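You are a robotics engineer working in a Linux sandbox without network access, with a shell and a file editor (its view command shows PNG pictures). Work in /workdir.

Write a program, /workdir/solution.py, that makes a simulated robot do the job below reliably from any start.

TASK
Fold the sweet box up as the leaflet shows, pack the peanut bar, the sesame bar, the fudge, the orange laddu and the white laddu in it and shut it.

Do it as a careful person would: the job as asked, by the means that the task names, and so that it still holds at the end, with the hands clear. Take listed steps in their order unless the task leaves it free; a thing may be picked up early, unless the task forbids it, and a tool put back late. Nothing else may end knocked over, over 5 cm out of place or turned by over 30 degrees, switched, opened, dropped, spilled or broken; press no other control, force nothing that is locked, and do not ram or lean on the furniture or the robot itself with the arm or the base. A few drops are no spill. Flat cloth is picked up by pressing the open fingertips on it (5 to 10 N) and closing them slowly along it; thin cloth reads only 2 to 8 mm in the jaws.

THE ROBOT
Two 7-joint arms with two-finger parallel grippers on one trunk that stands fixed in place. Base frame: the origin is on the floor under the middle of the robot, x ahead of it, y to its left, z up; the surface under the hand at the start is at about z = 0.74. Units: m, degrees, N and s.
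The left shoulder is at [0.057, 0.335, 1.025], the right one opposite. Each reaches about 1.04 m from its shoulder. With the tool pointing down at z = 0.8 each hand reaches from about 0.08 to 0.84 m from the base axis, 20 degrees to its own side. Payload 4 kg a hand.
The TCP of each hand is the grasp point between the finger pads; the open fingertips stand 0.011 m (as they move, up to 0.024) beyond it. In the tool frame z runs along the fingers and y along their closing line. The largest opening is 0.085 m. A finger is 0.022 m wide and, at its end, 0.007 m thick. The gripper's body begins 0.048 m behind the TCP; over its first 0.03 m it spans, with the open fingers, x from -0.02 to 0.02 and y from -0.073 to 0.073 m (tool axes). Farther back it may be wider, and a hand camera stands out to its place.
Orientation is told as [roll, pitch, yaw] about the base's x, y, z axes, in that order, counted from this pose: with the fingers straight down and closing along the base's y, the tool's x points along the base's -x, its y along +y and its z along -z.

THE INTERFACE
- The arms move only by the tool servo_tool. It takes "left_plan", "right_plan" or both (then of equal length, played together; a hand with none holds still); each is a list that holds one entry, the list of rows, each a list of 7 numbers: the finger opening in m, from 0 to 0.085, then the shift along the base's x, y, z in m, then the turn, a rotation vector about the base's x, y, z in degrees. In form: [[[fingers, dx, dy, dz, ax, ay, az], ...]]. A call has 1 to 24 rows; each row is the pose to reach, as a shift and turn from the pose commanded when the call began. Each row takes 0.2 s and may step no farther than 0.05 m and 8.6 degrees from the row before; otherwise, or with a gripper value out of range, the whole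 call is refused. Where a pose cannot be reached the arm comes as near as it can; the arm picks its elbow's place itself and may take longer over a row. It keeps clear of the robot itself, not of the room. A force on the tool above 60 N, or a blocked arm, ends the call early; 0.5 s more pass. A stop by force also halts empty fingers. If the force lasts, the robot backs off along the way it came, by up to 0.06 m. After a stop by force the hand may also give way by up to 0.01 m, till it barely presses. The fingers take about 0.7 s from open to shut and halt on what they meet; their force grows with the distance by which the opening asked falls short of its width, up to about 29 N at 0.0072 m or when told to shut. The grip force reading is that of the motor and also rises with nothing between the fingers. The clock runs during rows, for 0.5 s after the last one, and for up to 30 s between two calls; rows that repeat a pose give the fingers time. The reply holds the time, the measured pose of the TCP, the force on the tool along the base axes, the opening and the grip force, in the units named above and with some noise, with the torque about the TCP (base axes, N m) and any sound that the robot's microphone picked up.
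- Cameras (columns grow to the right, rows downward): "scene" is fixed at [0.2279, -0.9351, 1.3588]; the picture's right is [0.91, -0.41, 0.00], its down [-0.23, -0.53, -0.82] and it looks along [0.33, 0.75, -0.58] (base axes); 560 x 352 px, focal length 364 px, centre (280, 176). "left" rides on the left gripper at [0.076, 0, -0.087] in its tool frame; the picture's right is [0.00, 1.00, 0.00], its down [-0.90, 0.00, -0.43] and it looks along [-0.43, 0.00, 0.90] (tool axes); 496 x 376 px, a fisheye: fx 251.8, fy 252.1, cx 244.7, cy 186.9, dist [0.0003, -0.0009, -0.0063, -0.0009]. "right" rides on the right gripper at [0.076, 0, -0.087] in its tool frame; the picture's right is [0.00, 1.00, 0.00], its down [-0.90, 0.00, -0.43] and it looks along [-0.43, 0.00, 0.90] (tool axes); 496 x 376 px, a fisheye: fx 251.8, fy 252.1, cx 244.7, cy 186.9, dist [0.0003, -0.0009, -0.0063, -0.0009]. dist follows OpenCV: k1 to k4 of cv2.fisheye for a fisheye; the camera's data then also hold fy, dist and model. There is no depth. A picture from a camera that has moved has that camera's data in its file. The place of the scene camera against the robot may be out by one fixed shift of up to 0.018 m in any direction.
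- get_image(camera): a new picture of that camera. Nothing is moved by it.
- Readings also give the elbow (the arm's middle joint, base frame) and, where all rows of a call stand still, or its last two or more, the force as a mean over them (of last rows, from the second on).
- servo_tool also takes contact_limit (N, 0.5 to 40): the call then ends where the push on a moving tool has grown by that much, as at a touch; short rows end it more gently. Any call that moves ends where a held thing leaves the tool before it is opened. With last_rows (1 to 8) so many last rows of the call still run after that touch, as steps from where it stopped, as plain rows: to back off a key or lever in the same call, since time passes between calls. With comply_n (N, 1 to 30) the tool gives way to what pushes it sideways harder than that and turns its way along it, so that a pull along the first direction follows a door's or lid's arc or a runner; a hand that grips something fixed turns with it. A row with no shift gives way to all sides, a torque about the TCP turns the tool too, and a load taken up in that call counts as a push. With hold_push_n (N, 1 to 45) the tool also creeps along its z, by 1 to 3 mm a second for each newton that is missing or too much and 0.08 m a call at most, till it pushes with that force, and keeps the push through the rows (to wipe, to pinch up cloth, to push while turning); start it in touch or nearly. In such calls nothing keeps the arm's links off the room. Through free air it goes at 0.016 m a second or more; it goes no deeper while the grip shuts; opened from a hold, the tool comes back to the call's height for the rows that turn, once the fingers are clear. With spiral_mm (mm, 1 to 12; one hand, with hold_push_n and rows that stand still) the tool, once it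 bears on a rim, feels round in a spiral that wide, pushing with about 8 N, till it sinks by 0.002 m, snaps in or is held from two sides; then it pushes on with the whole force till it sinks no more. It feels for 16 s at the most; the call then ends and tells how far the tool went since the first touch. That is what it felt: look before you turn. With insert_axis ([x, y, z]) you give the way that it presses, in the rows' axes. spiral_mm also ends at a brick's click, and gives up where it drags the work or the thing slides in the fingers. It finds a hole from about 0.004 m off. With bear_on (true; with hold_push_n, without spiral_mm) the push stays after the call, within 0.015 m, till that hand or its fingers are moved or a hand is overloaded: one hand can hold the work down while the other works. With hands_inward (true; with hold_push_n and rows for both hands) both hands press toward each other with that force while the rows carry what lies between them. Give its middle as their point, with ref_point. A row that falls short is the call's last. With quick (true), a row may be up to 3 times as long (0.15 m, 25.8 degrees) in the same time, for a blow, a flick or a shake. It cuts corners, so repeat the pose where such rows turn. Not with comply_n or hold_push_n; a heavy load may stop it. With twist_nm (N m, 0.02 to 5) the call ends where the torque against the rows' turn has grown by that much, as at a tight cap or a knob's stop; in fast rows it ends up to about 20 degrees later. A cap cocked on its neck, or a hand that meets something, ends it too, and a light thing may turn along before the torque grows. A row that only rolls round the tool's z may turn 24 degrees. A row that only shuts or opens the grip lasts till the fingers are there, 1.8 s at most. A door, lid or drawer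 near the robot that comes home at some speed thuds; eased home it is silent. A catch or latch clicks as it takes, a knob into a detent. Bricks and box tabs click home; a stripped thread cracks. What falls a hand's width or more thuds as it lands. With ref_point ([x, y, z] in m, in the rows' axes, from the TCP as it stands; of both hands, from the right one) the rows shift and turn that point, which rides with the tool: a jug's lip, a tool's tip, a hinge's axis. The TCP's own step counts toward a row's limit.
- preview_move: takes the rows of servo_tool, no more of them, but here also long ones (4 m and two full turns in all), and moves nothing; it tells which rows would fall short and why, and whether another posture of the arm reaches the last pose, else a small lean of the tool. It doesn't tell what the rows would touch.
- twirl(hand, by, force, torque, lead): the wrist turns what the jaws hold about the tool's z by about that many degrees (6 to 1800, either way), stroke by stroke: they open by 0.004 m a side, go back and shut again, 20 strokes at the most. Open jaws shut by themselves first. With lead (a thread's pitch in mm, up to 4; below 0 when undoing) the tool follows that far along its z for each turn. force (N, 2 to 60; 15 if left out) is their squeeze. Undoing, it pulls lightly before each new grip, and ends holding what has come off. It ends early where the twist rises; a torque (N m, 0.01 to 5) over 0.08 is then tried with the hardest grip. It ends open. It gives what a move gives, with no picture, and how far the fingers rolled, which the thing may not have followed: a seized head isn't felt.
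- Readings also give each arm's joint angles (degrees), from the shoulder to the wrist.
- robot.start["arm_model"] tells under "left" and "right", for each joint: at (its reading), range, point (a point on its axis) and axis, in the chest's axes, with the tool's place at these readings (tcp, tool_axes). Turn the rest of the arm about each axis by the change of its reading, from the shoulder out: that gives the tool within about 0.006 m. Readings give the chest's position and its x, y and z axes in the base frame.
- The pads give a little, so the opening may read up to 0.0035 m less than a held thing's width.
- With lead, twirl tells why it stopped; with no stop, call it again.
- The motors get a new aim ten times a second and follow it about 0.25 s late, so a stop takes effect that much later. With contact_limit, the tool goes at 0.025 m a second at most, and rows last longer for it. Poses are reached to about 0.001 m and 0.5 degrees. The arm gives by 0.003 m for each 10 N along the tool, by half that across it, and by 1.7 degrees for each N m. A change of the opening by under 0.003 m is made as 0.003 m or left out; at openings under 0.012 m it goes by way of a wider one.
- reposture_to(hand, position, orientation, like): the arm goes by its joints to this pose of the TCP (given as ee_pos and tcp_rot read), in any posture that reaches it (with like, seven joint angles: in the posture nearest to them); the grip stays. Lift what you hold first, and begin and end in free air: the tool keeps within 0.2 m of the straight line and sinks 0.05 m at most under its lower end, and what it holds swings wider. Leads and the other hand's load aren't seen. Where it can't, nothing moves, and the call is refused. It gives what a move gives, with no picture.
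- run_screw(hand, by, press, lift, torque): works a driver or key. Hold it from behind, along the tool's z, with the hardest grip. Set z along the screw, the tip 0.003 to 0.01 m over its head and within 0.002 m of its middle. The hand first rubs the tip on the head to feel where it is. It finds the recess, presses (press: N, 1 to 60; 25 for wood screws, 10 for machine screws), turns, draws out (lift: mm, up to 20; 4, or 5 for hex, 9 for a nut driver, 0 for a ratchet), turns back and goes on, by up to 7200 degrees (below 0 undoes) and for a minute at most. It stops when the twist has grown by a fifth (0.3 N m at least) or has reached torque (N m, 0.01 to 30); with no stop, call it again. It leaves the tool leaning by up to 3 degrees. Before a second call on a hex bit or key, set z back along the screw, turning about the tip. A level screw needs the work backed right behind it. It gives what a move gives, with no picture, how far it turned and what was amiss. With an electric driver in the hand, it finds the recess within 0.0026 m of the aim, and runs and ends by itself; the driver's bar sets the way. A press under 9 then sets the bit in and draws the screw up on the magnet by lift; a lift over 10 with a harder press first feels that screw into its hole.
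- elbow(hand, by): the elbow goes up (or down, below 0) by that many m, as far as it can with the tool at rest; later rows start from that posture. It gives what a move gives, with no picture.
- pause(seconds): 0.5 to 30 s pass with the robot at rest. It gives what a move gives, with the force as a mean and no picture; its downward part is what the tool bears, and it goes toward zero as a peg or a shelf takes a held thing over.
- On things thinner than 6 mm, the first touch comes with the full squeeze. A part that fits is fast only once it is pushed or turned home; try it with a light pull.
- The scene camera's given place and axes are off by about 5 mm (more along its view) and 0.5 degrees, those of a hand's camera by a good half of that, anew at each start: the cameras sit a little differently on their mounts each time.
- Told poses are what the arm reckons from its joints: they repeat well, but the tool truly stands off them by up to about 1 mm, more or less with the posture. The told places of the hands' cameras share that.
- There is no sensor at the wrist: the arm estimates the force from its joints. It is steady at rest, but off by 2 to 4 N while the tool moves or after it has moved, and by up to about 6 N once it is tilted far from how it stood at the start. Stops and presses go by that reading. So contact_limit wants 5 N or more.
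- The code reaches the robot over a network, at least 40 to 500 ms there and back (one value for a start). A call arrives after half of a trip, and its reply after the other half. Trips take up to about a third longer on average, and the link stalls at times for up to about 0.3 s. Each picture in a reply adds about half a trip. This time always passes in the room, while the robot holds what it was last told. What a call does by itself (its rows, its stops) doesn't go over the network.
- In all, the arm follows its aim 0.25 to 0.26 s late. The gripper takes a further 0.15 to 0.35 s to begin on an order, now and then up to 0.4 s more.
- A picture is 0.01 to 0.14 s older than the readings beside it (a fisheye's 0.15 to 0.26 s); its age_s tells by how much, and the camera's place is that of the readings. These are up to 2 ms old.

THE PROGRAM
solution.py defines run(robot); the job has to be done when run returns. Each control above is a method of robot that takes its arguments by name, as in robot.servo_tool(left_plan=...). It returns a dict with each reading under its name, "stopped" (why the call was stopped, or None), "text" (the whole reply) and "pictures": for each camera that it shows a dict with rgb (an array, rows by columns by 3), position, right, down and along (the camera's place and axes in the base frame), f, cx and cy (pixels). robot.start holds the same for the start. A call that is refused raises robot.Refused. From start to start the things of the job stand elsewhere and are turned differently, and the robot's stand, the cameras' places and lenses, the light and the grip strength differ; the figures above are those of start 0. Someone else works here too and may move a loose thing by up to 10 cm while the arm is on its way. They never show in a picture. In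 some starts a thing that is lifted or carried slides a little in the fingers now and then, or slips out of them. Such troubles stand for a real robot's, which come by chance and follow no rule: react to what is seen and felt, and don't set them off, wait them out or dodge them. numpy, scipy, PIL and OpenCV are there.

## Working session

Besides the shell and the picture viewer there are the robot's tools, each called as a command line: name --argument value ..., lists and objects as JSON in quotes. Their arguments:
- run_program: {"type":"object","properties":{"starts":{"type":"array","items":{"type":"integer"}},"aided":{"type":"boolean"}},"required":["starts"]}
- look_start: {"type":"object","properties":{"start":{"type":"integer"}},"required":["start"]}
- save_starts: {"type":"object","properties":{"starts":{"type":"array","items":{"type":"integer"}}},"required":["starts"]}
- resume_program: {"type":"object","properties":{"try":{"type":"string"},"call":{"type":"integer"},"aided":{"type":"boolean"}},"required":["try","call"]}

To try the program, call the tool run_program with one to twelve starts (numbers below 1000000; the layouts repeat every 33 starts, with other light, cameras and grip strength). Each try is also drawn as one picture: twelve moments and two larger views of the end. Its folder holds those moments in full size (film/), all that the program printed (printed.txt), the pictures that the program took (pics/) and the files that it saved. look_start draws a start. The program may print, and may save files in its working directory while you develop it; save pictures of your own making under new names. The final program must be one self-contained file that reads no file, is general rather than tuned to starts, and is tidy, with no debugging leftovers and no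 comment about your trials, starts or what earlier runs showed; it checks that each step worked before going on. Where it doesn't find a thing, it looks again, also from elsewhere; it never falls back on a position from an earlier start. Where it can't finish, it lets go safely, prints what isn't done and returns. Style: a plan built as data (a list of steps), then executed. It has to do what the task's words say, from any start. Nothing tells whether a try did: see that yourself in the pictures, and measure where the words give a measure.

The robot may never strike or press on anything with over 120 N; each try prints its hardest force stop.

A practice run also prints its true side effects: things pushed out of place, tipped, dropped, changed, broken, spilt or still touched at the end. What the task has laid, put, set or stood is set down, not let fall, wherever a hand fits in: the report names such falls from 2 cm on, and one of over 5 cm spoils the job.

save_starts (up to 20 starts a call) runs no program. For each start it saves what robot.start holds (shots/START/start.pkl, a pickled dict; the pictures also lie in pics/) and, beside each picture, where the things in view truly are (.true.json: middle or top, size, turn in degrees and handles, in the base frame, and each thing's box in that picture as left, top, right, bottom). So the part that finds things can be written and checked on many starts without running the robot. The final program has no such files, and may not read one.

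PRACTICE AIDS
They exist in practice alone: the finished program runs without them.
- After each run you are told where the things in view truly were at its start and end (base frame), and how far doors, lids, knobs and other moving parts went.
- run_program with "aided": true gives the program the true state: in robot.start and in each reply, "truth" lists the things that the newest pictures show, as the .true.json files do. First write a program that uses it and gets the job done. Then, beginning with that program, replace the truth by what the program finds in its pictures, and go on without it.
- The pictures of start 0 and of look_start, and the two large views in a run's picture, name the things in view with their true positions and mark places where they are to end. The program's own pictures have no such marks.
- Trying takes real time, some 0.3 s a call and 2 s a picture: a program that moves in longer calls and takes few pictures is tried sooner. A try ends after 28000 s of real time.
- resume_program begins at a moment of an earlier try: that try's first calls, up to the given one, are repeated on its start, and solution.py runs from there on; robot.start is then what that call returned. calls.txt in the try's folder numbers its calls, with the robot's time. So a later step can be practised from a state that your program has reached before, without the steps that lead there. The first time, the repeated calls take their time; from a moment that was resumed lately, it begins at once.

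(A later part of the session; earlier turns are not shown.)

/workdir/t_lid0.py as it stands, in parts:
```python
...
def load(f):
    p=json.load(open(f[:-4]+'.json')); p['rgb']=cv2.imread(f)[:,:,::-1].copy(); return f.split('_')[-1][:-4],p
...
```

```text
truly, at the start (base frame, m): sweet box middle [0.631, -0.218, 0.741], turned 145.0 degrees; peanut bar middle [0.682, 0.175, 0.75], turned 68.0 degrees; sweet box inside top [0.63, -0.219, 0.743], turned 145.0 degrees; sesame bar middle [0.551, 0.331, 0.75], turned 139.0 degrees; fudge middle [0.634, 0.043, 0.751], turned 115.0 degrees; orange laddu middle [0.548, 0.127, 0.756], turned -81.0 degrees; white laddu middle [0.737, 0.086, 0.756], turned 122.0 degrees; sweet box right side middle [0.535, -0.151, 0.741], turned to 0.0 degrees (shut 90.0, open 0.0); sweet box right back ear middle [0.465, -0.251, 0.741], turned to 0.0 degrees (shut 90.0, open 0.0); sweet box back wall middle [0.561, -0.318, 0.741], turned to -0.0 degrees (shut 90.0, open 0.0); sweet box right front ear middle [0.606, -0.051, 0.741], turned to -0.0 degrees (shut 90.0, open 0.0); sweet box right lid wing middle [0.404, -0.355, 0.741], turned to 0.0 degrees (shut 90.0, open 0.0); sweet box front wall middle [0.701, -0.118, 0.741], turned to -0.0 degrees (shut 90.0, open 0.0); sweet box lid middle [0.494, -0.414, 0.741], turned to 0.0 degrees (shut 90.0, open 0.0); sweet box wall top middle [0.718, -0.094, 0.741], turned to -0.0 degrees (shut 90.0, open 0.0); sweet box left side middle [0.727, -0.285, 0.741], turned to 0.0 degrees (shut 90.0, open 0.0)
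truly, at the end (base frame, m): sweet box inside top [0.517, -0.153, 0.743], turned -180.0 degrees; sweet box wall top middle [0.517, -0.058, 0.793], turned to 88.8 degrees (shut 90.0, open 0.0); sweet box front wall middle [0.517, -0.055, 0.767], turned to 89.4 degrees (shut 90.0, open 0.0); sweet box inner wall middle [0.517, -0.062, 0.768], turned to 90.4 degrees (shut 90.0, open 0.0); sweet box lid flap middle [0.517, -0.066, 0.769], turned to 86.5 degrees (shut 90.0, open 0.0); sweet box back wall middle [0.517, -0.249, 0.767], turned to 87.6 degrees (shut 90.0, open 0.0); sweet box lid middle [0.517, -0.159, 0.791], turned to 93.3 degrees (shut 90.0, open 0.0); sweet box right lid wing middle [0.432, -0.156, 0.771], turned to 95.2 degrees (shut 90.0, open 0.0); sweet box right side middle [0.425, -0.152, 0.767], turned to 89.4 degrees (shut 90.0, open 0.0); sweet box left lid wing middle [0.604, -0.155, 0.771], turned to 89.7 degrees (shut 90.0, open 0.0); sweet box left side middle [0.609, -0.152, 0.767], turned to 89.4 degrees (shut 90.0, open 0.0)
truly, parts that move: sweet box right side turns from 90 (shut) to 0 (open) degrees: 0 at the start, 0 to 161.4 on the way, 89.4 at the end; sweet box right back ear turns from 90 (shut) to 0 (open) degrees: 0 at the start, -77.9 to 172 on the way, 89.5 at the end; sweet box back wall turns from 90 (shut) to 0 (open) degrees: -0 at the start, -1.2 to 90.5 on the way, 87.6 at the end; sweet box right front ear turns from 90 (shut) to 0 (open) degrees: -0 at the start, -78 to 133.5 on the way, 89.6 at the end; sweet box right lid wing turns from 90 (shut) to 0 (open) degrees: 0 at the start, 0 to 172 on the way, 95.2 at the end; sweet box front wall turns from 90 (shut) to 0 (open) degrees: -0 at the start, -0 to 91.7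 on the way, 89.4 at the end; sweet box lid turns from 90 (shut) to 0 (open) degrees: 0 at the start, -1.5 to 93.3 on the way, 93.3 at the end; sweet box wall top turns from 90 (shut) to 0 (open) degrees: -0 at the start, -0 to 91.6 on the way, 88.8 at the end
The box is folded, packed and shut.

start 165: the program ran to its end; ended at 583 s after 385 calls; force stops 0; side effects: none; picture: runs/104_start165/film.png
truly, at the start (base frame, m): sweet box middle [0.576, -0.261, 0.741], turned -168.0 degrees; peanut bar middle [0.748, 0.195, 0.75], turned -121.0 degrees; sweet box inside top [0.576, -0.262, 0.743], turned -168.0 degrees; sesame bar middle [0.549, 0.277, 0.75], turned 161.0 degrees; fudge middle [0.521, 0.137, 0.751], turned 123.0 degrees; orange laddu middle [0.523, 0.026, 0.756], turned -5.0 degrees; white laddu middle [0.687, 0.113, 0.756], turned 163.0 degrees; sweet box right front ear middle [0.437, -0.165, 0.741], turned to -0.0 degrees (shut 90.0, open 0.0); sweet box inner wall middle [0.539, -0.085, 0.741], turned to 0.0 degrees (shut 90.0, open 0.0); sweet box wall top middle [0.545, -0.113, 0.741], turned to -0.0 degrees (shut 90.0, open 0.0); sweet box front wall middle [0.551, -0.141, 0.741], turned to -0.0 degrees (shut 90.0, open 0.0); sweet box right side middle [0.461, -0.285, 0.741], turned to 0.0 degrees (shut 90.0, open 0.0); sweet box left front ear middle [0.666, -0.117, 0.741], turned to -0.0 degrees (shut 90.0, open 0.0); sweet box left side middle [0.691, -0.237, 0.741], turned to 0.0 degrees (shut 90.0, open 0.0); sweet box right back ear middle [0.486, -0.404, 0.741], turned to 0.0 degrees (shut 90.0, open 0.0); sweet box back wall middle [0.601, -0.38, 0.741], turned to -0.0 degrees (shut 90.0, open 0.0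)
truly, at the end (base frame, m): sweet box inside top [0.471, -0.192, 0.743], turned 180.0 degrees; sweet box wall top middle [0.471, -0.097, 0.793], turned to 90.5 degrees (shut 90.0, open 0.0); sweet box front wall middle [0.471, -0.094, 0.767], turned to 89.4 degrees (shut 90.0, open 0.0); sweet box inner wall middle [0.471, -0.101, 0.767], turned to 88.7 degrees (shut 90.0, open 0.0); sweet box lid flap middle [0.471, -0.105, 0.767], turned to 86.1 degrees (shut 90.0, open 0.0); sweet box back wall middle [0.471, -0.288, 0.767], turned to 87.6 degrees (shut 90.0, open 0.0); sweet box lid middle [0.471, -0.198, 0.79], turned to 93.7 degrees (shut 90.0, open 0.0); sweet box right lid wing middle [0.384, -0.194, 0.77], turned to 89.3 degrees (shut 90.0, open 0.0); sweet box right side middle [0.379, -0.19, 0.767], turned to 89.5 degrees (shut 90.0, open 0.0); sweet box left lid wing middle [0.558, -0.195, 0.77], turned to 88.5 degrees (shut 90.0, open 0.0); sweet box left side middle [0.563, -0.191, 0.767], turned to 89.5 degrees (shut 90.0, open 0.0)
truly, parts that move: sweet box right front ear turns from 90 (shut) to 0 (open) degrees: -0 at the start, -78.9 to 131.5 on the way, 89.6 at the end; sweet box inner wall turns from 90 (shut) to 0 (open) degrees: 0 at the start, 0 to 120.5 on the way, 88.7 at the end; sweet box wall top turns from 90 (shut) to 0 (open) degrees: -0 at the start, -0 to 93.4 on the way, 90.5 at the end; sweet box front wall turns from 90 (shut) to 0 (open) degrees: -0 at the start, -0 to 91.7 on the way, 89.4 at the end; sweet box right side turns from 90 (shut) to 0 (open) degrees: 0 at the start, 0 to 161.5 on the way, 89.5 at the end; sweet box left front ear turns from 90 (shut) to 0 (open) degrees: -0 at the start, -78.5 to 134.4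 on the way, 89.6 at the end; sweet box left side turns from 90 (shut) to 0 (open) degrees: 0 at the start, 0 to 161.2 on the way, 89.5 at the end; sweet box right back ear turns from 90 (shut) to 0 (open) degrees: 0 at the start, -78.9 to 172 on the way, 89.5 at the end
The box is folded, packed and shut.

start 166: the program ran to its end; ended at 599 s after 396 calls; force stops 0; side effects: none; picture: runs/104_start166/film.png
truly, at the start (base frame, m): sweet box middle [0.596, -0.326, 0.741], turned 172.0 degrees; peanut bar middle [0.62, 0.061, 0.75], turned 104.0 degrees; sweet box inside top [0.596, -0.328, 0.743], turned 172.0 degrees; sesame bar middle [0.528, 0.067, 0.75], turned -9.0 degrees; fudge middle [0.634, 0.146, 0.751], turned 8.0 degrees; orange laddu middle [0.517, 0.189, 0.756], turned -37.0 degrees; white laddu middle [0.756, 0.044, 0.756], turned -58.0 degrees; sweet box right front ear middle [0.496, -0.189, 0.741], turned to -0.0 degrees (shut 90.0, open 0.0); sweet box right side middle [0.48, -0.31, 0.741], turned to 0.0 degrees (shut 90.0, open 0.0); sweet box front wall middle [0.612, -0.205, 0.741], turned to -0.0 degrees (shut 90.0, open 0.0); sweet box wall top middle [0.616, -0.177, 0.741], turned to -0.0 degrees (shut 90.0, open 0.0); sweet box inner wall middle [0.62, -0.148, 0.741], turned to 0.0 degrees (shut 90.0, open 0.0); sweet box right back ear middle [0.463, -0.431, 0.741], turned to 0.0 degrees (shut 90.0, open 0.0); sweet box back wall middle [0.579, -0.447, 0.741], turned to -0.0 degrees (shut 90.0, open 0.0); sweet box left front ear middle [0.728, -0.221, 0.741], turned to -0.0 degrees (shut 90.0, open 0.0); sweet box left side middle [0.712, -0.342, 0.741], turned to 0.0 degrees (shut 90.0, open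 0.0)
truly, at the end (base frame, m): sweet box inside top [0.515, -0.165, 0.743], turned -180.0 degrees; sweet box wall top middle [0.514, -0.07, 0.793], turned to 89.2 degrees (shut 90.0, open 0.0); sweet box front wall middle [0.514, -0.067, 0.767], turned to 89.4 degrees (shut 90.0, open 0.0); sweet box inner wall middle [0.514, -0.074, 0.767], turned to 90.0 degrees (shut 90.0, open 0.0); sweet box lid flap middle [0.514, -0.079, 0.768], turned to 86.3 degrees (shut 90.0, open 0.0); sweet box back wall middle [0.515, -0.261, 0.767], turned to 87.6 degrees (shut 90.0, open 0.0); sweet box left front ear middle [0.577, -0.07, 0.767], turned to 89.6 degrees (shut 90.0, open 0.0); sweet box lid middle [0.515, -0.171, 0.791], turned to 93.5 degrees (shut 90.0, open 0.0); sweet box right lid wing middle [0.427, -0.168, 0.771], turned to 88.7 degrees (shut 90.0, open 0.0); sweet box right side middle [0.423, -0.164, 0.767], turned to 89.4 degrees (shut 90.0, open 0.0); sweet box left lid wing middle [0.602, -0.168, 0.771], turned to 88.4 degrees (shut 90.0, open 0.0); sweet box left side middle [0.606, -0.164, 0.767], turned to 89.4 degrees (shut 90.0, open 0.0); leaflet middle [0.905, -0.363, 0.873], turned -88.0 degrees
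truly, parts that move: sweet box right front ear turns from 90 (shut) to 0 (open) degrees: -0 at the start, -78.9 to 134.1 on the way, 89.6 at the end; sweet box right side turns from 90 (shut) to 0 (open) degrees: 0 at the start, 0 to 161.6 on the way, 89.4 at the end; sweet box front wall turns from 90 (shut) to 0 (open) degrees: -0 at the start, -0 to 92.2 on the way, 89.4 at the end; sweet box wall top turns from 90 (shut) to 0 (open) degrees: -0 at the start, -0 to 92.2 on the way, 89.2 at the end; sweet box inner wall turns from 90 (shut) to 0 (open) degrees: 0 at the start, 0 to 121.1 on the way, 90 at the end; sweet box right back ear turns from 90 (shut) to 0 (open) degrees: 0 at the start, -78.9 to 172 on the way, 89.5 at the end; sweet box back wall turns from 90 (shut) to 0 (open) degrees: -0 at the start, -0.8 to 90.5 on the way, 87.6 at the end; sweet box left front ear turns from 90 (shut) to 0 (open) degrees: -0 at the start, -76 to 132.5 on the way, 89.6 at the end
The box is folded, packed and shut.

start 167: the program ran to its end; ended at 879 s after 505 calls; force stops 0; side effects: none; picture: runs/104_start167/film.png
truly, at the start (base frame, m): sweet box middle [0.699, 0.042, 0.741], turned 146.0 degrees; peanut bar middle [0.701, 0.398, 0.75], turned 28.0 degrees; sweet box inside top [0.698, 0.04, 0.743], turned 146.0 degrees; sesame bar middle [0.572, 0.317, 0.75], turned 32.0 degrees; fudge middle [0.706, 0.286, 0.751], turned 118.0 degrees; orange laddu middle [0.493, -0.027, 0.756], turned 18.0 degrees; white laddu middle [0.469, 0.102, 0.756], turned 9.0 degrees; sweet box right lid wing middle [0.475, -0.1, 0.741], turned to 0.0 degrees (shut 90.0, open 0.0); sweet box right front ear middle [0.671, 0.209, 0.741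], turned to -0.0 degrees (shut 90.0, open 0.0); sweet box right back ear middle [0.534, 0.006, 0.741], turned to 0.0 degrees (shut 90.0, open 0.0); sweet box right side middle [0.602, 0.107, 0.741], turned to 0.0 degrees (shut 90.0, open 0.0); sweet box lid middle [0.565, -0.157, 0.741], turned to 0.0 degrees (shut 90.0, open 0.0); sweet box lid flap middle [0.502, -0.25, 0.741], turned to 0.0 degrees (shut 90.0, open 0.0); sweet box back wall middle [0.631, -0.06, 0.741], turned to -0.0 degrees (shut 90.0, open 0.0); sweet box inner wall middle [0.8, 0.191, 0.741], turned to 0.0 degrees (shut 90.0, open 0.0); sweet box wall top middle [0.784, 0.167, 0.741], turned to -0.0 degrees (shut 90.0, open 0.0)
truly, at the end (base frame, m): sweet box inside top [0.52, -0.158, 0.743], turned 180.0 degrees; sweet box wall top middle [0.52, -0.062, 0.793], turned to 88.4 degrees (shut 90.0, open 0.0); sweet box front wall middle [0.521, -0.059, 0.767], turned to 89.4 degrees (shut 90.0, open 0.0); sweet box inner wall middle [0.52, -0.066, 0.768], turned to 90.8 degrees (shut 90.0, open 0.0); sweet box lid flap middle [0.52, -0.071, 0.768], turned to 86.2 degrees (shut 90.0, open 0.0); sweet box back wall middle [0.519, -0.254, 0.767], turned to 87.6 degrees (shut 90.0, open 0.0); sweet box lid middle [0.52, -0.163, 0.791], turned to 93.6 degrees (shut 90.0, open 0.0); sweet box right lid wing middle [0.433, -0.159, 0.77], turned to 89.0 degrees (shut 90.0, open 0.0); sweet box right side middle [0.428, -0.155, 0.767], turned to 89.4 degrees (shut 90.0, open 0.0); sweet box left lid wing middle [0.607, -0.16, 0.77], turned to 88.5 degrees (shut 90.0, open 0.0); sweet box left side middle [0.612, -0.156, 0.767], turned to 89.4 degrees (shut 90.0, open 0.0)
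truly, parts that move: sweet box right lid wing turns from 90 (shut) to 0 (open) degrees: 0 at the start, 0 to 167.9 on the way, 89 at the end; sweet box right front ear turns from 90 (shut) to 0 (open) degrees: -0 at the start, -78.9 to 134.6 on the way, 89.6 at the end; sweet box right back ear turns from 90 (shut) to 0 (open) degrees: 0 at the start, -78.9 to 172 on the way, 89.6 at the end; sweet box right side turns from 90 (shut) to 0 (open) degrees: 0 at the start, 0 to 161.4 on the way, 89.4 at the end; sweet box lid turns from 90 (shut) to 0 (open) degrees: 0 at the start, -1.7 to 93.6 on the way, 93.6 at the end; sweet box lid flap turns from 90 (shut) to 0 (open) degrees: 0 at the start, 0 to 113.5 on the way, 86.2 at the end; sweet box back wall turns from 90 (shut) to 0 (open) degrees: -0 at the start, -0.8 to 90.5 on the way, 87.6 at the end; sweet box inner wall turns from 90 (shut) to 0 (open) degrees: 0 at the start, 0 to 121.3 on the way, 90.8 at the end
pack the sesame bar: the sesame bar has slipped out of the fingers
pack the sesame bar: the sesame bar has slipped out of the fingers
The box is folded, packed and shut.

start 168: the program ran to its end; ended at 653 s after 416 calls; force stops 0; side effects: none; picture: runs/104_start168/film.png
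truly, at the start (base frame, m): sweet box middle [0.57, -0.239, 0.741], turned 172.0 degrees; peanut bar middle [0.498, 0.151, 0.75], turned -3.0 degrees; sweet box inside top [0.57, -0.241, 0.743], turned 172.0 degrees; sesame bar middle [0.698, 0.043, 0.75], turned 9.0 degrees; fudge middle [0.813, -0.026, 0.751], turned 92.0 degrees; orange laddu middle [0.601, 0.072, 0.756], turned 17.0 degrees; white laddu middle [0.5, 0.028, 0.756], turned 155.0 degrees; sweet box right side middle [0.454, -0.223, 0.741], turned to 0.0 degrees (shut 90.0, open 0.0); sweet box right back ear middle [0.437, -0.343, 0.741], turned to 0.0 degrees (shut 90.0, open 0.0); sweet box back wall middle [0.552, -0.36, 0.741], turned to -0.0 degrees (shut 90.0, open 0.0); sweet box right front ear middle [0.472, -0.101, 0.741], turned to -0.0 degrees (shut 90.0, open 0.0); sweet box front wall middle [0.588, -0.118, 0.741], turned to -0.0 degrees (shut 90.0, open 0.0); sweet box right lid wing middle [0.429, -0.464, 0.741], turned to 0.0 degrees (shut 90.0, open 0.0); sweet box inner wall middle [0.596, -0.062, 0.741], turned to 0.0 degrees (shut 90.0, open 0.0); sweet box left side middle [0.686, -0.256, 0.741], turned to 0.0 degrees (shut 90.0, open 0.0); sweet box lid middle [0.536, -0.476, 0.741], turned to 0.0 degrees (shut 90.0, open 0.0)
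truly, at the end (base frame, m): sweet box inside top [0.518, -0.152, 0.743], turned 180.0 degrees; sweet box wall top middle [0.518, -0.057, 0.793], turned to 89.5 degrees (shut 90.0, open 0.0); sweet box front wall middle [0.518, -0.053, 0.767], turned to 89.4 degrees (shut 90.0, open 0.0); sweet box inner wall middle [0.518, -0.061, 0.767], turned to 89.7 degrees (shut 90.0, open 0.0); sweet box lid flap middle [0.518, -0.065, 0.769], turned to 86.5 degrees (shut 90.0, open 0.0); sweet box back wall middle [0.518, -0.248, 0.767], turned to 87.6 degrees (shut 90.0, open 0.0); sweet box lid middle [0.518, -0.157, 0.791], turned to 93.2 degrees (shut 90.0, open 0.0); sweet box right lid wing middle [0.431, -0.154, 0.771], turned to 89.5 degrees (shut 90.0, open 0.0); sweet box right side middle [0.426, -0.15, 0.767], turned to 89.4 degrees (shut 90.0, open 0.0); sweet box left lid wing middle [0.605, -0.154, 0.771], turned to 89.0 degrees (shut 90.0, open 0.0); sweet box left side middle [0.61, -0.15, 0.767], turned to 89.4 degrees (shut 90.0, open 0.0)
truly, parts that move: sweet box right side turns from 90 (shut) to 0 (open) degrees: 0 at the start, 0 to 161.3 on the way, 89.4 at the end; sweet box right back ear turns from 90 (shut) to 0 (open) degrees: 0 at the start, -77.4 to 172 on the way, 89.5 at the end; sweet box back wall turns from 90 (shut) to 0 (open) degrees: -0 at the start, -0.7 to 90.5 on the way, 87.6 at the end; sweet box right front ear turns from 90 (shut) to 0 (open) degrees: -0 at the start, -77.4 to 131.9 on the way, 89.6 at the end; sweet box front wall turns from 90 (shut) to 0 (open) degrees: -0 at the start, -0 to 91.7 on the way, 89.4 at the end; sweet box right lid wing turns from 90 (shut) to 0 (open) degrees: 0 at the start, 0 to 166.8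 on the way, 89.5 at the end; sweet box inner wall turns from 90 (shut) to 0 (open) degrees: 0 at the start, 0 to 115.5 on the way, 89.7 at the end; sweet box left side turns from 90 (shut) to 0 (open) degrees: 0 at the start, 0 to 161.2 on the way, 89.4 at the end
clear the work place: the white laddu has been moved
The box is folded, packed and shut.

start 169: the program ran to its end; ended at 620 s after 402 calls; force stops 0; side effects: none; picture: runs/104_start169/film.png
truly, at the start (base frame, m): sweet box middle [0.665, -0.069, 0.741], turned 158.0 degrees; peanut bar middle [0.685, 0.198, 0.75], turned 87.0 degrees; sweet box inside top [0.665, -0.07, 0.743], turned 158.0 degrees; sesame bar middle [0.669, 0.347, 0.75], turned 55.0 degrees; fudge middle [0.535, 0.15, 0.751], turned 1.0 degrees; orange laddu middle [0.59, 0.221, 0.756], turned 112.0 degrees; white laddu middle [0.777, 0.311, 0.756], turned 127.0 degrees; sweet box right back ear middle [0.512, -0.139, 0.741], turned to 0.0 degrees (shut 90.0, open 0.0); sweet box back wall middle [0.621, -0.183, 0.741], turned to -0.0 degrees (shut 90.0, open 0.0); sweet box right side middle [0.556, -0.026, 0.741], turned to 0.0 degrees (shut 90.0, open 0.0); sweet box right lid wing middle [0.477, -0.255, 0.741], turned to 0.0 degrees (shut 90.0, open 0.0); sweet box lid middle [0.578, -0.291, 0.741], turned to 0.0 degrees (shut 90.0, open 0.0); sweet box left back ear middle [0.73, -0.225, 0.741], turned to 0.0 degrees (shut 90.0, open 0.0); sweet box right front ear middle [0.602, 0.088, 0.741], turned to -0.0 degrees (shut 90.0, open 0.0); sweet box left side middle [0.774, -0.112, 0.741], turned to 0.0 degrees (shut 90.0, open 0.0); sweet box left lid wing middle [0.676, -0.334, 0.741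], turned to 0.0 degrees (shut 90.0, open 0.0)
truly, at the end (base frame, m): sweet box inside top [0.567, -0.1, 0.743], turned -179.0 degrees; sweet box wall top middle [0.566, -0.005, 0.793], turned to 88.2 degrees (shut 90.0, open 0.0); sweet box front wall middle [0.566, -0.001, 0.767], turned to 89.4 degrees (shut 90.0, open 0.0); sweet box inner wall middle [0.566, -0.009, 0.768], turned to 91.0 degrees (shut 90.0, open 0.0); sweet box lid flap middle [0.566, -0.013, 0.768], turned to 86.4 degrees (shut 90.0, open 0.0); sweet box back wall middle [0.568, -0.196, 0.767], turned to 87.6 degrees (shut 90.0, open 0.0); sweet box left front ear middle [0.628, -0.004, 0.767], turned to 89.6 degrees (shut 90.0, open 0.0); sweet box lid middle [0.567, -0.105, 0.791], turned to 93.3 degrees (shut 90.0, open 0.0); sweet box right lid wing middle [0.48, -0.103, 0.771], turned to 88.6 degrees (shut 90.0, open 0.0); sweet box right side middle [0.475, -0.099, 0.767], turned to 89.4 degrees (shut 90.0, open 0.0); sweet box left lid wing middle [0.654, -0.101, 0.771], turned to 88.6 degrees (shut 90.0, open 0.0); sweet box left side middle [0.659, -0.097, 0.767], turned to 89.4 degrees (shut 90.0, open 0.0)
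truly, parts that move: sweet box right back ear turns from 90 (shut) to 0 (open) degrees: 0 at the start, -78.9 to 172 on the way, 89.5 at the end; sweet box back wall turns from 90 (shut) to 0 (open) degrees: -0 at the start, -1.6 to 90.5 on the way, 87.6 at the end; sweet box right side turns from 90 (shut) to 0 (open) degrees: 0 at the start, 0 to 161.4 on the way, 89.4 at the end; sweet box right lid wing turns from 90 (shut) to 0 (open) degrees: 0 at the start, 0 to 167.7 on the way, 88.6 at the end; sweet box lid turns from 90 (shut) to 0 (open) degrees: 0 at the start, -1.9 to 93.3 on the way, 93.3 at the end; sweet box left back ear turns from 90 (shut) to 0 (open) degrees: 0 at the start, -76.6 to 172 on the way, 89.6 at the end; sweet box right front ear turns from 90 (shut) to 0 (open) degrees: -0 at the start, -78.9 to 132.5 on the way, 89.6 at the end; sweet box left side turns from 90 (shut) to 0 (open) degrees: 0 at the start, 0 to 160.8 on the way, 89.4 at the end
roll the inner wall in: the box isn't where it was
The box is folded, packed and shut.
```

```bash
cd /workdir; grep -n "def choose_grasp" -A 32 src/f_pack.py; grep -n "def set_aside" -A 22 src/f_pack.py; tail -40 runs/104_start159/calls.txt | awk '{printf "%s:%s:%s ", $1,$2,substr($4,1,1)}'; python3 - <<'E'
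import glob,cv2,numpy as np,json
F=sorted(glob.glob('/workdir/runs/104_start159/pics/*.png')); print()
print([(f.split('/')[-1][:5],np.round(np.array(json.load(open(f[:-4]+'.json'))['position'])*1000-(0,0,740)).astype(int).tolist()) for f in F[-9:]])
S=F[-4:]
cv2.imwrite('/workdir/tmp/m.png',cv2.resize(np.vstack([np.hstack([cv2.imread(f) for f in S[i:i+2]]) for i in (0,2)]),None,fx=.85,fy=.85,interpolation=cv2.INTER_AREA))
E
```

```text
309:    def choose_grasp(self, name, goals, floor):
310-        """The best poses in which the left hand takes a sweet and sets it down at the first goal that it can.
311-
312-        A hand that tilts far or sways across its jaws reaches farther, but holds too loosely for a lift into the tray.
313-        """
314-        sweet, place, obstacles = SWEETS[name], self.sweets[name], self.obstacles(name)
315-        toward, present_yaw = SHOULDER["left"][:2] - place[:2], self.arms.aim["left"][3]
316-        tilts = sweep(-25, 25, 12.5) if floor else sweep(-50, 50, 12.5)
317-        sways = (0,) if floor or sweet.shape == "square" else (0, 10)
318-        spares, least_room = ((10,), 4.5) if self.is_over_tray(place, BY_THE_WALL) else ((20, 10), 2)
319-        picks = []
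320-        for turn, tilt, sway, spare in itertools.product(range(0, 360, SYMMETRY[sweet.shape]), tilts, sways, spares):
321-            yaw = (place[2] + 90 + turn + 15) % 360 - 15
322-            pick = around(sweet, place, CARD * self.is_over_tray(place) + sway / 4, yaw, tilt, spare)
323-            pick[4:6] += sway * heading(yaw + 90) * np.sign(toward @ heading(yaw + 90))
324-            if can_lift("left", pick):
325-                room = min(room_around(pick, obstacles), 12)
326-                if room > least_room:
327-                    picks.append((abs(tilt) + 5 * sway - spare - 6 * room, tilt, pick))
328-        for goal in goals:
329-            options = []
330-            for tilt, flip in itertools.product({tilt for _, tilt, _ in picks}, (90, 270)):
331-                yaw = (goal[2] + flip + 15) % 360 - 15
332-                put = around(sweet, goal, floor, yaw, tilt, 6)
333-                if can_lift("left", put) and room_around(put, obstacles) > 2:
334-                    options += [(cost + 0.08 * (abs(pick[3] - present_yaw) + abs(yaw - pick[3])), pick, put)
335-                                for cost, pick_tilt, pick in picks if pick_tilt == tilt]
336-            if options:
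337-                return Grasp(*min(options, key=lambda option: option[0])[1:], goal)
338-        return None
339-
340-    def close_on(self, sweet, pick):
341-        """Closes the fingers until they just bear on a sweet. Returns the opening asked."""
129:    def set_aside(self, name):
130-        """Moves a sweet to a free spot within easy reach, first drawing nearer one that lies crosswise far off."""
131-        for depth in (2.5, 3.2, 3.8, 4.2, 4.5):
132-            self.find_again(name)
133-            spot = self.sure_spot(name)
134-            radial = bearing(spot - SHOULDER["left"][:2])
135-            grasp = self.choose_grasp(name, [np.r_[spot, radial + turn, 0, 0] for turn in (90, 45, 135, 0)], 0)
136-            if grasp:
137-                return self.carry(name, grasp)
138-            self.nudge(name, depth)
139-        raise Trouble(f"the fingers don't get at the {name}")
140-
141-    def make_room(self):
142-        for _ in SWEETS:
143-            for name in self.in_the_way(self.work_place)[:1]:
144-                self.set_aside(name)
145-
146-    def is_in_place(self, slack=1):
147-        return np.all(np.abs(self.box.place - self.work_place) / slack < (13, 12, 4.5))
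148-
149-    def drag_paths(self):
150-        """For each hand, the poses in which its fingertips go along with the blank to the work place."""
151-        places = self.way_to(self.work_place + (0, 0, 0.15 * (self.work_place - self.box.place)[2]))
410:686.9:g 411:690.7:s 412:693.1:s 413:693.2:g 414:693.3:g 415:696.7:s 416:696.7:g 417:696.8:g 418:699.3:s 419:699.4:g 420:702.1:s 421:702.1:g 422:705.0:s 423:705.1:g 424:709.9:s 425:709.9:g 426:712.2:s 427:714.0:s 428:715.7:s 429:717.5:s 430:721.8:s 431:721.8:g 432:723.6:s 433:725.8:s 434:725.9:g 435:727.9:s 436:727.9:g 437:729.5:s 438:729.6:g 439:731.2:s 440:731.2:g 441:749.0:s 442:749.1:g 443:750.7:s 444:750.8:g 445:752.4:s 446:752.4:g 447:766.9:s 448:767.0:g 449:770.8:s 
[('478_l', [791, 109, 145]), ('482_l', [791, 109, 188]), ('484_l', [682, 66, 230]), ('486_l', [752, 121, 229]), ('488_l', [725, 206, 230]), ('490_l', [676, -44, 229]), ('492_l', [753, 0, 229]), ('494_l', [738, 87, 230]), ('497_l', [742, 5, 199])]
```

View /workdir/tmp/m.png

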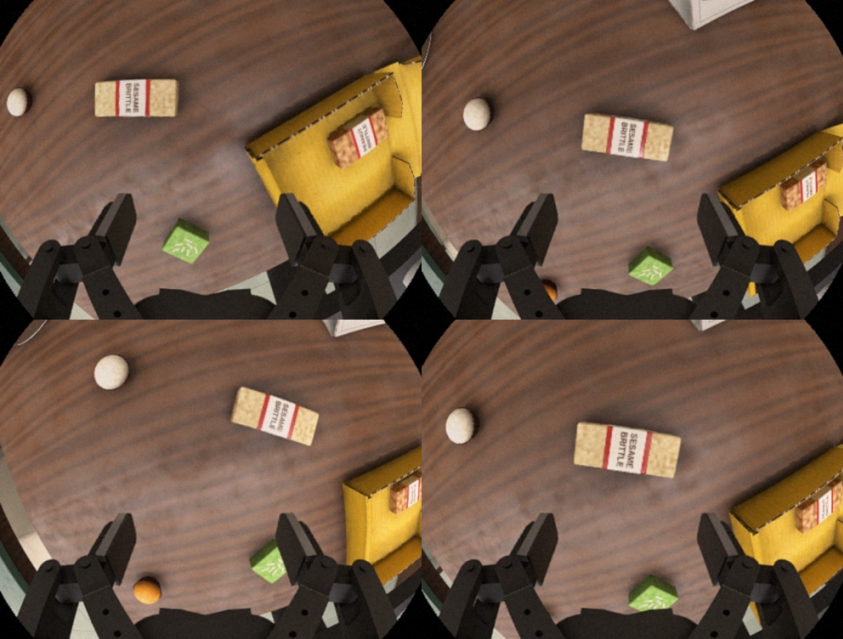

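```bash
cd /workdir && grep -n "def nudge" -A 26 src/f_pack.py; grep -n "^def around" -A 7 src/d_paths.py; ./mk.py stop=23
```

```text
283:    def nudge(self, name, depth):
284-        """Draws a sweet under the fingertips away from the tray's walls, or else toward the left shoulder."""
285-        sweet, place, obstacles = SWEETS[name], self.sweets[name], self.obstacles(name)
286-        yaw = 180 + bearing(place[:2] - SHOULDER["left"][:2])
287-
288-        def gap(way):
289-            return np.linalg.norm((top_points(name, place)[:, None] - obstacles)[..., :2] + way, axis=2).min()
290-
291-        def is_clear(way):
292-            return gap(way) > min(8, 0.6 * np.linalg.norm(way)) and room_around(shifted(touch, *way), obstacles) > 4
293-
294-        if self.is_over_tray(place, BY_THE_WALL):
295-            touch = pose(*place[:2], sweet.height + CARD * self.is_over_tray(place), yaw)
296-            ways = sorted(np.concatenate([circle(20), circle(35)]), key=gap, reverse=True)
297-        else:
298-            ends = placed([(0, side * (sweet.length - sweet.width) / 2) for side in (-1, 1)], place)
299-            end = max(ends, key=heading(yaw).dot)
300-            touch = first_in_reach("left", [pose(*end, sweet.height + FINGER_HALF_WIDTH * sin(lean),
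301-                                                 yaw, lean * heading(yaw)) for lean in (20, 35, 50, 60)])
302-            ways = [far * heading(yaw + turn) for far in (130, 90, 50) for turn in (0, -20, 20, -40, 40, -60, 60)]
303-        way = next((way for way in ways if all(is_clear(way * k) for k in sweep(0.2, 1, 0.2))), None)
304-        require(way is not None, f"the {name} is hemmed in")
305-        self.travel(left=shifted(touch, z=12))
306-        self.move(5, left=[shifted(touch, z=-depth)])
307-        self.move(15, left=[shifted(touch, *way, -depth)] * 2 + [shifted(touch, *way, 40)])
308-
309-    def choose_grasp(self, name, goals, floor):
146:def around(sweet, place, floor, yaw, tilt, spare):
147-    """The pads are centred on both sides of a sweet, so that it doesn't swing between them."""
148-    ahead = FINGER_HALF_WIDTH * sin(tilt)
149-    z = floor + max(6 + abs(ahead), 10 if sweet.shape == "ball" else 0)
150-    return pose(*(place[:2] - ahead * heading(yaw)), z, yaw, tilt * heading(yaw), sweet.width + spare)
151-
152-
153-def eye_over(x, y, z, yaw, tilt=25):
```

run_program --starts '[159,148]' --aided true

```text
start 159: the program ran to its end; ended at 516 s after 339 calls; force stops 0; side effects: none; picture: runs/105_start159/film.png
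truly, at the start (base frame, m): sweet box middle [0.573, -0.265, 0.741], turned 179.0 degrees; peanut bar middle [0.648, 0.063, 0.75], turned 45.0 degrees; sweet box inside top [0.573, -0.267, 0.743], turned 179.0 degrees; sesame bar middle [0.775, -0.005, 0.75], turned 148.0 degrees; fudge middle [0.547, 0.063, 0.751], turned 117.0 degrees; orange laddu middle [0.558, 0.239, 0.756], turned 4.0 degrees; white laddu middle [0.826, 0.159, 0.756], turned -86.0 degrees; sweet box right side middle [0.455, -0.263, 0.741], turned to 0.0 degrees (shut 90.0, open 0.0); sweet box right front ear middle [0.458, -0.14, 0.741], turned to -0.0 degrees (shut 90.0, open 0.0); sweet box front wall middle [0.575, -0.143, 0.741], turned to -0.0 degrees (shut 90.0, open 0.0); sweet box right back ear middle [0.453, -0.385, 0.741], turned to 0.0 degrees (shut 90.0, open 0.0); sweet box wall top middle [0.576, -0.114, 0.741], turned to -0.0 degrees (shut 90.0, open 0.0); sweet box back wall middle [0.57, -0.388, 0.741], turned to -0.0 degrees (shut 90.0, open 0.0); sweet box inner wall middle [0.576, -0.086, 0.741], turned to 0.0 degrees (shut 90.0, open 0.0); sweet box left side middle [0.69, -0.268, 0.741], turned to 0.0 degrees (shut 90.0, open 0.0); sweet box left front ear middle [0.692, -0.145, 0.741], turned to -0.0 degrees (shut 90.0, open 0.0)
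truly, at the end (base frame, m): sweet box middle [0.518, -0.155, 0.741], turned 180.0 degrees; peanut bar middle [0.549, -0.193, 0.753], turned 0.0 degrees; sweet box inside top [0.518, -0.157, 0.743], turned 180.0 degrees; sesame bar middle [0.489, -0.192, 0.753], turned 0.0 degrees; fudge middle [0.547, 0.063, 0.751], turned 117.0 degrees; orange laddu middle [0.558, 0.239, 0.756], turned 4.0 degrees; sweet box right back ear middle [0.455, -0.249, 0.767], turned to 88.8 degrees (shut 90.0, open 0.0); sweet box right side middle [0.427, -0.155, 0.767], turned to 89.3 degrees (shut 90.0, open 0.0); sweet box lid flap middle [0.517, -0.464, 0.873], turned to 44.1 degrees (shut 90.0, open 0.0); sweet box back wall middle [0.518, -0.275, 0.754], turned to 27.9 degrees (shut 90.0, open 0.0); sweet box left back ear middle [0.581, -0.249, 0.767], turned to 88.5 degrees (shut 90.0, open 0.0); sweet box wall top middle [0.519, -0.062, 0.793], turned to 89.9 degrees (shut 90.0, open 0.0); sweet box left side middle [0.61, -0.156, 0.767], turned to 89.3 degrees (shut 90.0, open 0.0); sweet box inner wall middle [0.519, -0.066, 0.767], turned to 89.3 degrees (shut 90.0, open 0.0); sweet box right front ear middle [0.456, -0.062, 0.767], turned to 89.6 degrees (shut 90.0, open 0.0); sweet box front wall middle [0.519, -0.058, 0.767], turned to 89.4 degrees (shut 90.0, open 0.0)
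truly, parts that move: sweet box right side turns from 90 (shut) to 0 (open) degrees: 0 at the start, 0 to 161.6 on the way, 89.3 at the end; sweet box right front ear turns from 90 (shut) to 0 (open) degrees: -0 at the start, -78.9 to 132.3 on the way, 89.6 at the end; sweet box front wall turns from 90 (shut) to 0 (open) degrees: -0 at the start, -0 to 91.9 on the way, 89.4 at the end; sweet box right back ear turns from 90 (shut) to 0 (open) degrees: 0 at the start, -78.9 to 172 on the way, 88.8 at the end; sweet box wall top turns from 90 (shut) to 0 (open) degrees: -0 at the start, -0 to 92.6 on the way, 89.9 at the end; sweet box back wall turns from 90 (shut) to 0 (open) degrees: -0 at the start, -1.3 to 27.9 on the way, 27.9 at the end; sweet box inner wall turns from 90 (shut) to 0 (open) degrees: 0 at the start, 0 to 120.9 on the way, 89.3 at the end; sweet box left side turns from 90 (shut) to 0 (open) degrees: 0 at the start, 0 to 161 on the way, 89.3 at the end

start 148: the program ran to its end; ended at 527 s after 330 calls; force stops 0; side effects: none; picture: runs/105_start148/film.png
truly, at the start (base frame, m): sweet box middle [0.584, -0.238, 0.741], turned -144.0 degrees; peanut bar middle [0.792, -0.013, 0.75], turned -168.0 degrees; sweet box inside top [0.585, -0.24, 0.743], turned -144.0 degrees; sesame bar middle [0.66, 0.057, 0.75], turned -141.0 degrees; fudge middle [0.623, 0.208, 0.751], turned 151.0 degrees; orange laddu middle [0.506, 0.028, 0.756], turned 53.0 degrees; white laddu middle [0.497, 0.117, 0.756], turned -111.0 degrees; sweet box right side middle [0.489, -0.306, 0.741], turned to 0.0 degrees (shut 90.0, open 0.0); sweet box right front ear middle [0.417, -0.207, 0.741], turned to -0.0 degrees (shut 90.0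, open 0.0); sweet box front wall middle [0.512, -0.139, 0.741], turned to -0.0 degrees (shut 90.0, open 0.0); sweet box wall top middle [0.496, -0.115, 0.741], turned to -0.0 degrees (shut 90.0, open 0.0); sweet box inner wall middle [0.479, -0.092, 0.741], turned to 0.0 degrees (shut 90.0, open 0.0); sweet box right back ear middle [0.56, -0.405, 0.741], turned to 0.0 degrees (shut 90.0, open 0.0); sweet box back wall middle [0.655, -0.337, 0.741], turned to -0.0 degrees (shut 90.0, open 0.0); sweet box left side middle [0.679, -0.17, 0.741], turned to 0.0 degrees (shut 90.0, open 0.0); sweet box left front ear middle [0.607, -0.07, 0.741], turned to -0.0 degrees (shut 90.0, open 0.0)
truly, at the end (base frame, m): sweet box middle [0.52, -0.15, 0.741], turned 179.0 degrees; peanut bar middle [0.551, -0.187, 0.753], turned 179.0 degrees; sweet box inside top [0.52, -0.152, 0.743], turned 179.0 degrees; sesame bar middle [0.492, -0.185, 0.753], turned 179.0 degrees; fudge middle [0.623, 0.208, 0.751], turned 151.0 degrees; orange laddu middle [0.568, 0.117, 0.756], turned 45.0 degrees; white laddu middle [0.497, 0.117, 0.756], turned -111.0 degrees; sweet box right back ear middle [0.456, -0.243, 0.767], turned to 88.9 degrees (shut 90.0, open 0.0); sweet box right side middle [0.428, -0.149, 0.767], turned to 89.2 degrees (shut 90.0, open 0.0); sweet box back wall middle [0.519, -0.27, 0.753], turned to 26.5 degrees (shut 90.0, open 0.0); sweet box lid flap middle [0.517, -0.463, 0.866], turned to 44.2 degrees (shut 90.0, open 0.0); sweet box left back ear middle [0.582, -0.245, 0.767], turned to 88.7 degrees (shut 90.0, open 0.0); sweet box wall top middle [0.521, -0.057, 0.793], turned to 88.6 degrees (shut 90.0, open 0.0); sweet box left side middle [0.612, -0.151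, 0.767], turned to 89.2 degrees (shut 90.0, open 0.0); sweet box inner wall middle [0.521, -0.061, 0.768], turned to 90.6 degrees (shut 90.0, open 0.0); sweet box right front ear middle [0.458, -0.056, 0.767], turned to 89.6 degrees (shut 90.0, open 0.0)
truly, parts that move: sweet box right side turns from 90 (shut) to 0 (open) degrees: 0 at the start, 0 to 161.3 on the way, 89.2 at the end; sweet box right front ear turns from 90 (shut) to 0 (open) degrees: -0 at the start, -78.9 to 134.2 on the way, 89.6 at the end; sweet box front wall turns from 90 (shut) to 0 (open) degrees: -0 at the start, -0 to 91.8 on the way, 89.4 at the end; sweet box wall top turns from 90 (shut) to 0 (open) degrees: -0 at the start, -0 to 91.4 on the way, 88.6 at the end; sweet box inner wall turns from 90 (shut) to 0 (open) degrees: 0 at the start, 0 to 120.3 on the way, 90.6 at the end; sweet box right back ear turns from 90 (shut) to 0 (open) degrees: 0 at the start, -78.8 to 172 on the way, 88.9 at the end; sweet box back wall turns from 90 (shut) to 0 (open) degrees: -0 at the start, -1.4 to 26.5 on the way, 26.5 at the end; sweet box left side turns from 90 (shut) to 0 (open) degrees: 0 at the start, 0 to 160.8 on the way, 89.2 at the end
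```

```bash
cd /workdir && cp tmp/solution_104.py solution.py; for s in 159 148; do echo "#### $s"; sed -n '/== 21/,$p' runs/105_start$s/log.txt | grep -E "==|close_on|carry:1[0-9]|nudge|XX|!!| H" | cut -c1-90 | head -50; grep close_on runs/105_start$s/joints.txt | awk '{$2="";print}' | cut -c1-90 | uniq -f 9; done
```

```text
#### 159
== 21 pack the peanut bar (call 265, t 390)
XX 272 pack the peanut bar: the peanut bar has been moved
  289 close_on:5 t427 L181,238,7 w39.3 g2
  290 carry:11 t432 L31,-39,40 w39.3 g2 ask38.7
 H291 peanut bar 0.01 42
  292 carry:17 t434 L31,-39,10 w39.3 g2 ask38.7
  293 carry:19 t436 L31,-39,88 w85.0 g0 ask85.0
== 22 pack the sesame bar (call 294, t 436)
  304 nudge:22 t453 L243,132,34
  305 nudge:23 t454 L243,132,22 fl(-0 1 4)
  306 nudge:24 t457 L125,186,63
  311 nudge:22 t466 L228,135,34
  312 nudge:23 t467 L229,135,22 fl(-1 1 4)
  313 nudge:24 t471 L111,190,62 fl(-0 -0 -3)
  322 close_on:5 t486 L238,161,10 w39.9 g7
  323 carry:11 t491 L200,290,37 w39.9 g7 ask38.3
 H324 sesame bar 0.03 37
  325 carry:17 t493 L200,290,6 w38.8 g4 ask38.3
!! 325 stopped in row 3 (left hand): the held thing left the tool; the commanded pose is n
  326 carry:17 t494 L199,290,9 w38.8 g4 ask38.3 R0,-277,230 w45.2 g0 ask45.0
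  327 carry:19 t496 L199,290,90 w85.0 g0 ask85.0
  334 close_on:5 t506 L198,290,7 w39.3 g3
  335 carry:11 t511 L-30,-35,39 w39.3 g2 ask38.7
 H336 sesame bar 0.08 43
  337 carry:17 t513 L-30,-36,10 w39.3 g3 ask38.7
  338 carry:19 t516 L-30,-36,90 w84.8 g0 ask85.0
== 23 pack the fudge (call 339, t 516)
289  l [8, 61, -22, 63, 18, 48, 20] [701, 81, 7, 132, -8, 9]
322  l [32, 73, 9, 32, 4, 65, -90] [758, 4, 10, 238, -15, -5]
334  l [14, 68, -9, 41, 9, 71, -4] [718, 133, 7, 164, 0, 0]
#### 148
== 21 pack the peanut bar (call 282, t 437)
  295 close_on:5 t464 L270,136,13 w39.6 g2
  296 carry:11 t469 L208,314,41 w39.3 g2 ask38.7
 H297 peanut bar 0.00 38
  298 carry:17 t471 L207,313,13 w39.3 g2 ask38.7 fl(3 -1 3)
  299 carry:19 t473 L207,314,89 w85.0 g0 ask85.0
  306 close_on:5 t484 L206,315,8 w41.3 g2
!! 306 stopped in row 6 (left hand): the held thing left the tool; the commanded pose is n
  307 close_on:5 t485 L204,315,8 w38.9 g1 R0,-280,231 w44.9 g0
  308 close_on:5 t487 L205,315,8 w38.9 g0
  309 close_on:5 t489 L205,315,8 w38.9 g0
  310 close_on:5 t490 L205,315,9 w38.9 g1
  311 close_on:5 t492 L205,315,9 w38.9 g2
  312 carry:11 t497 L29,-38,41 w38.9 g1 ask38.1 fr(-1 -3 1)
 H313 peanut bar 0.04 42
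  314 carry:17 t500 L30,-38,12 w38.9 g1 ask38.1
  315 carry:19 t502 L30,-38,90 w85.0 g0 ask85.0 fr(-1 -3 1)
== 22 pack the sesame bar (call 316, t 502)
  325 close_on:5 t518 L136,209,6 w39.6 g2
  326 carry:11 t522 L-30,-36,39 w39.3 g2 ask38.7
 H327 sesame bar 0.10 42
  328 carry:17 t524 L-30,-36,9 w39.3 g2 ask38.7
  329 carry:19 t526 L-30,-36,90 w85.0 g0 ask85.0
== 23 pack the fudge (call 330, t 526)
28  l [23, 50, -19, 86, 20, 47, -35] [505, 28, 10, 165, 0, 0]
29  l [23, 50, -19, 86, 20, 47, -34] [505, 28, 11, 165, 0, 0]
30  l [23, 50, -19, 86, 20, 47, -34] [505, 28, 11, 165, 0, 0] r [-23, 16, -34, 106, 12, 54
295  l [4, 81, -40, 31, 6, 56, 69] [794, -18, 13, 102, -8, 37]
306  l [16, 58, 4, 66, -4, 44, 3] [731, 162, 8, 166, -12, 3]
307  l [16, 58, 4, 66, -4, 44, 3] [730, 162, 8, 166, -12, 3] r [-14, 24, -3, 85, 1, 70, 10
308  l [16, 58, 4, 65, -4, 44, 3] [731, 162, 8, 166, -12, 3]
310  l [16, 58, 4, 66, -4, 44, 3] [730, 162, 9, 166, -12, 3]
311  l [16, 58, 4, 66, -4, 44, 3] [730, 161, 9, 166, -12, 3]
325  l [23, 63, -4, 52, 4, 64, 24] [660, 57, 6, 130, 0, 0]
```

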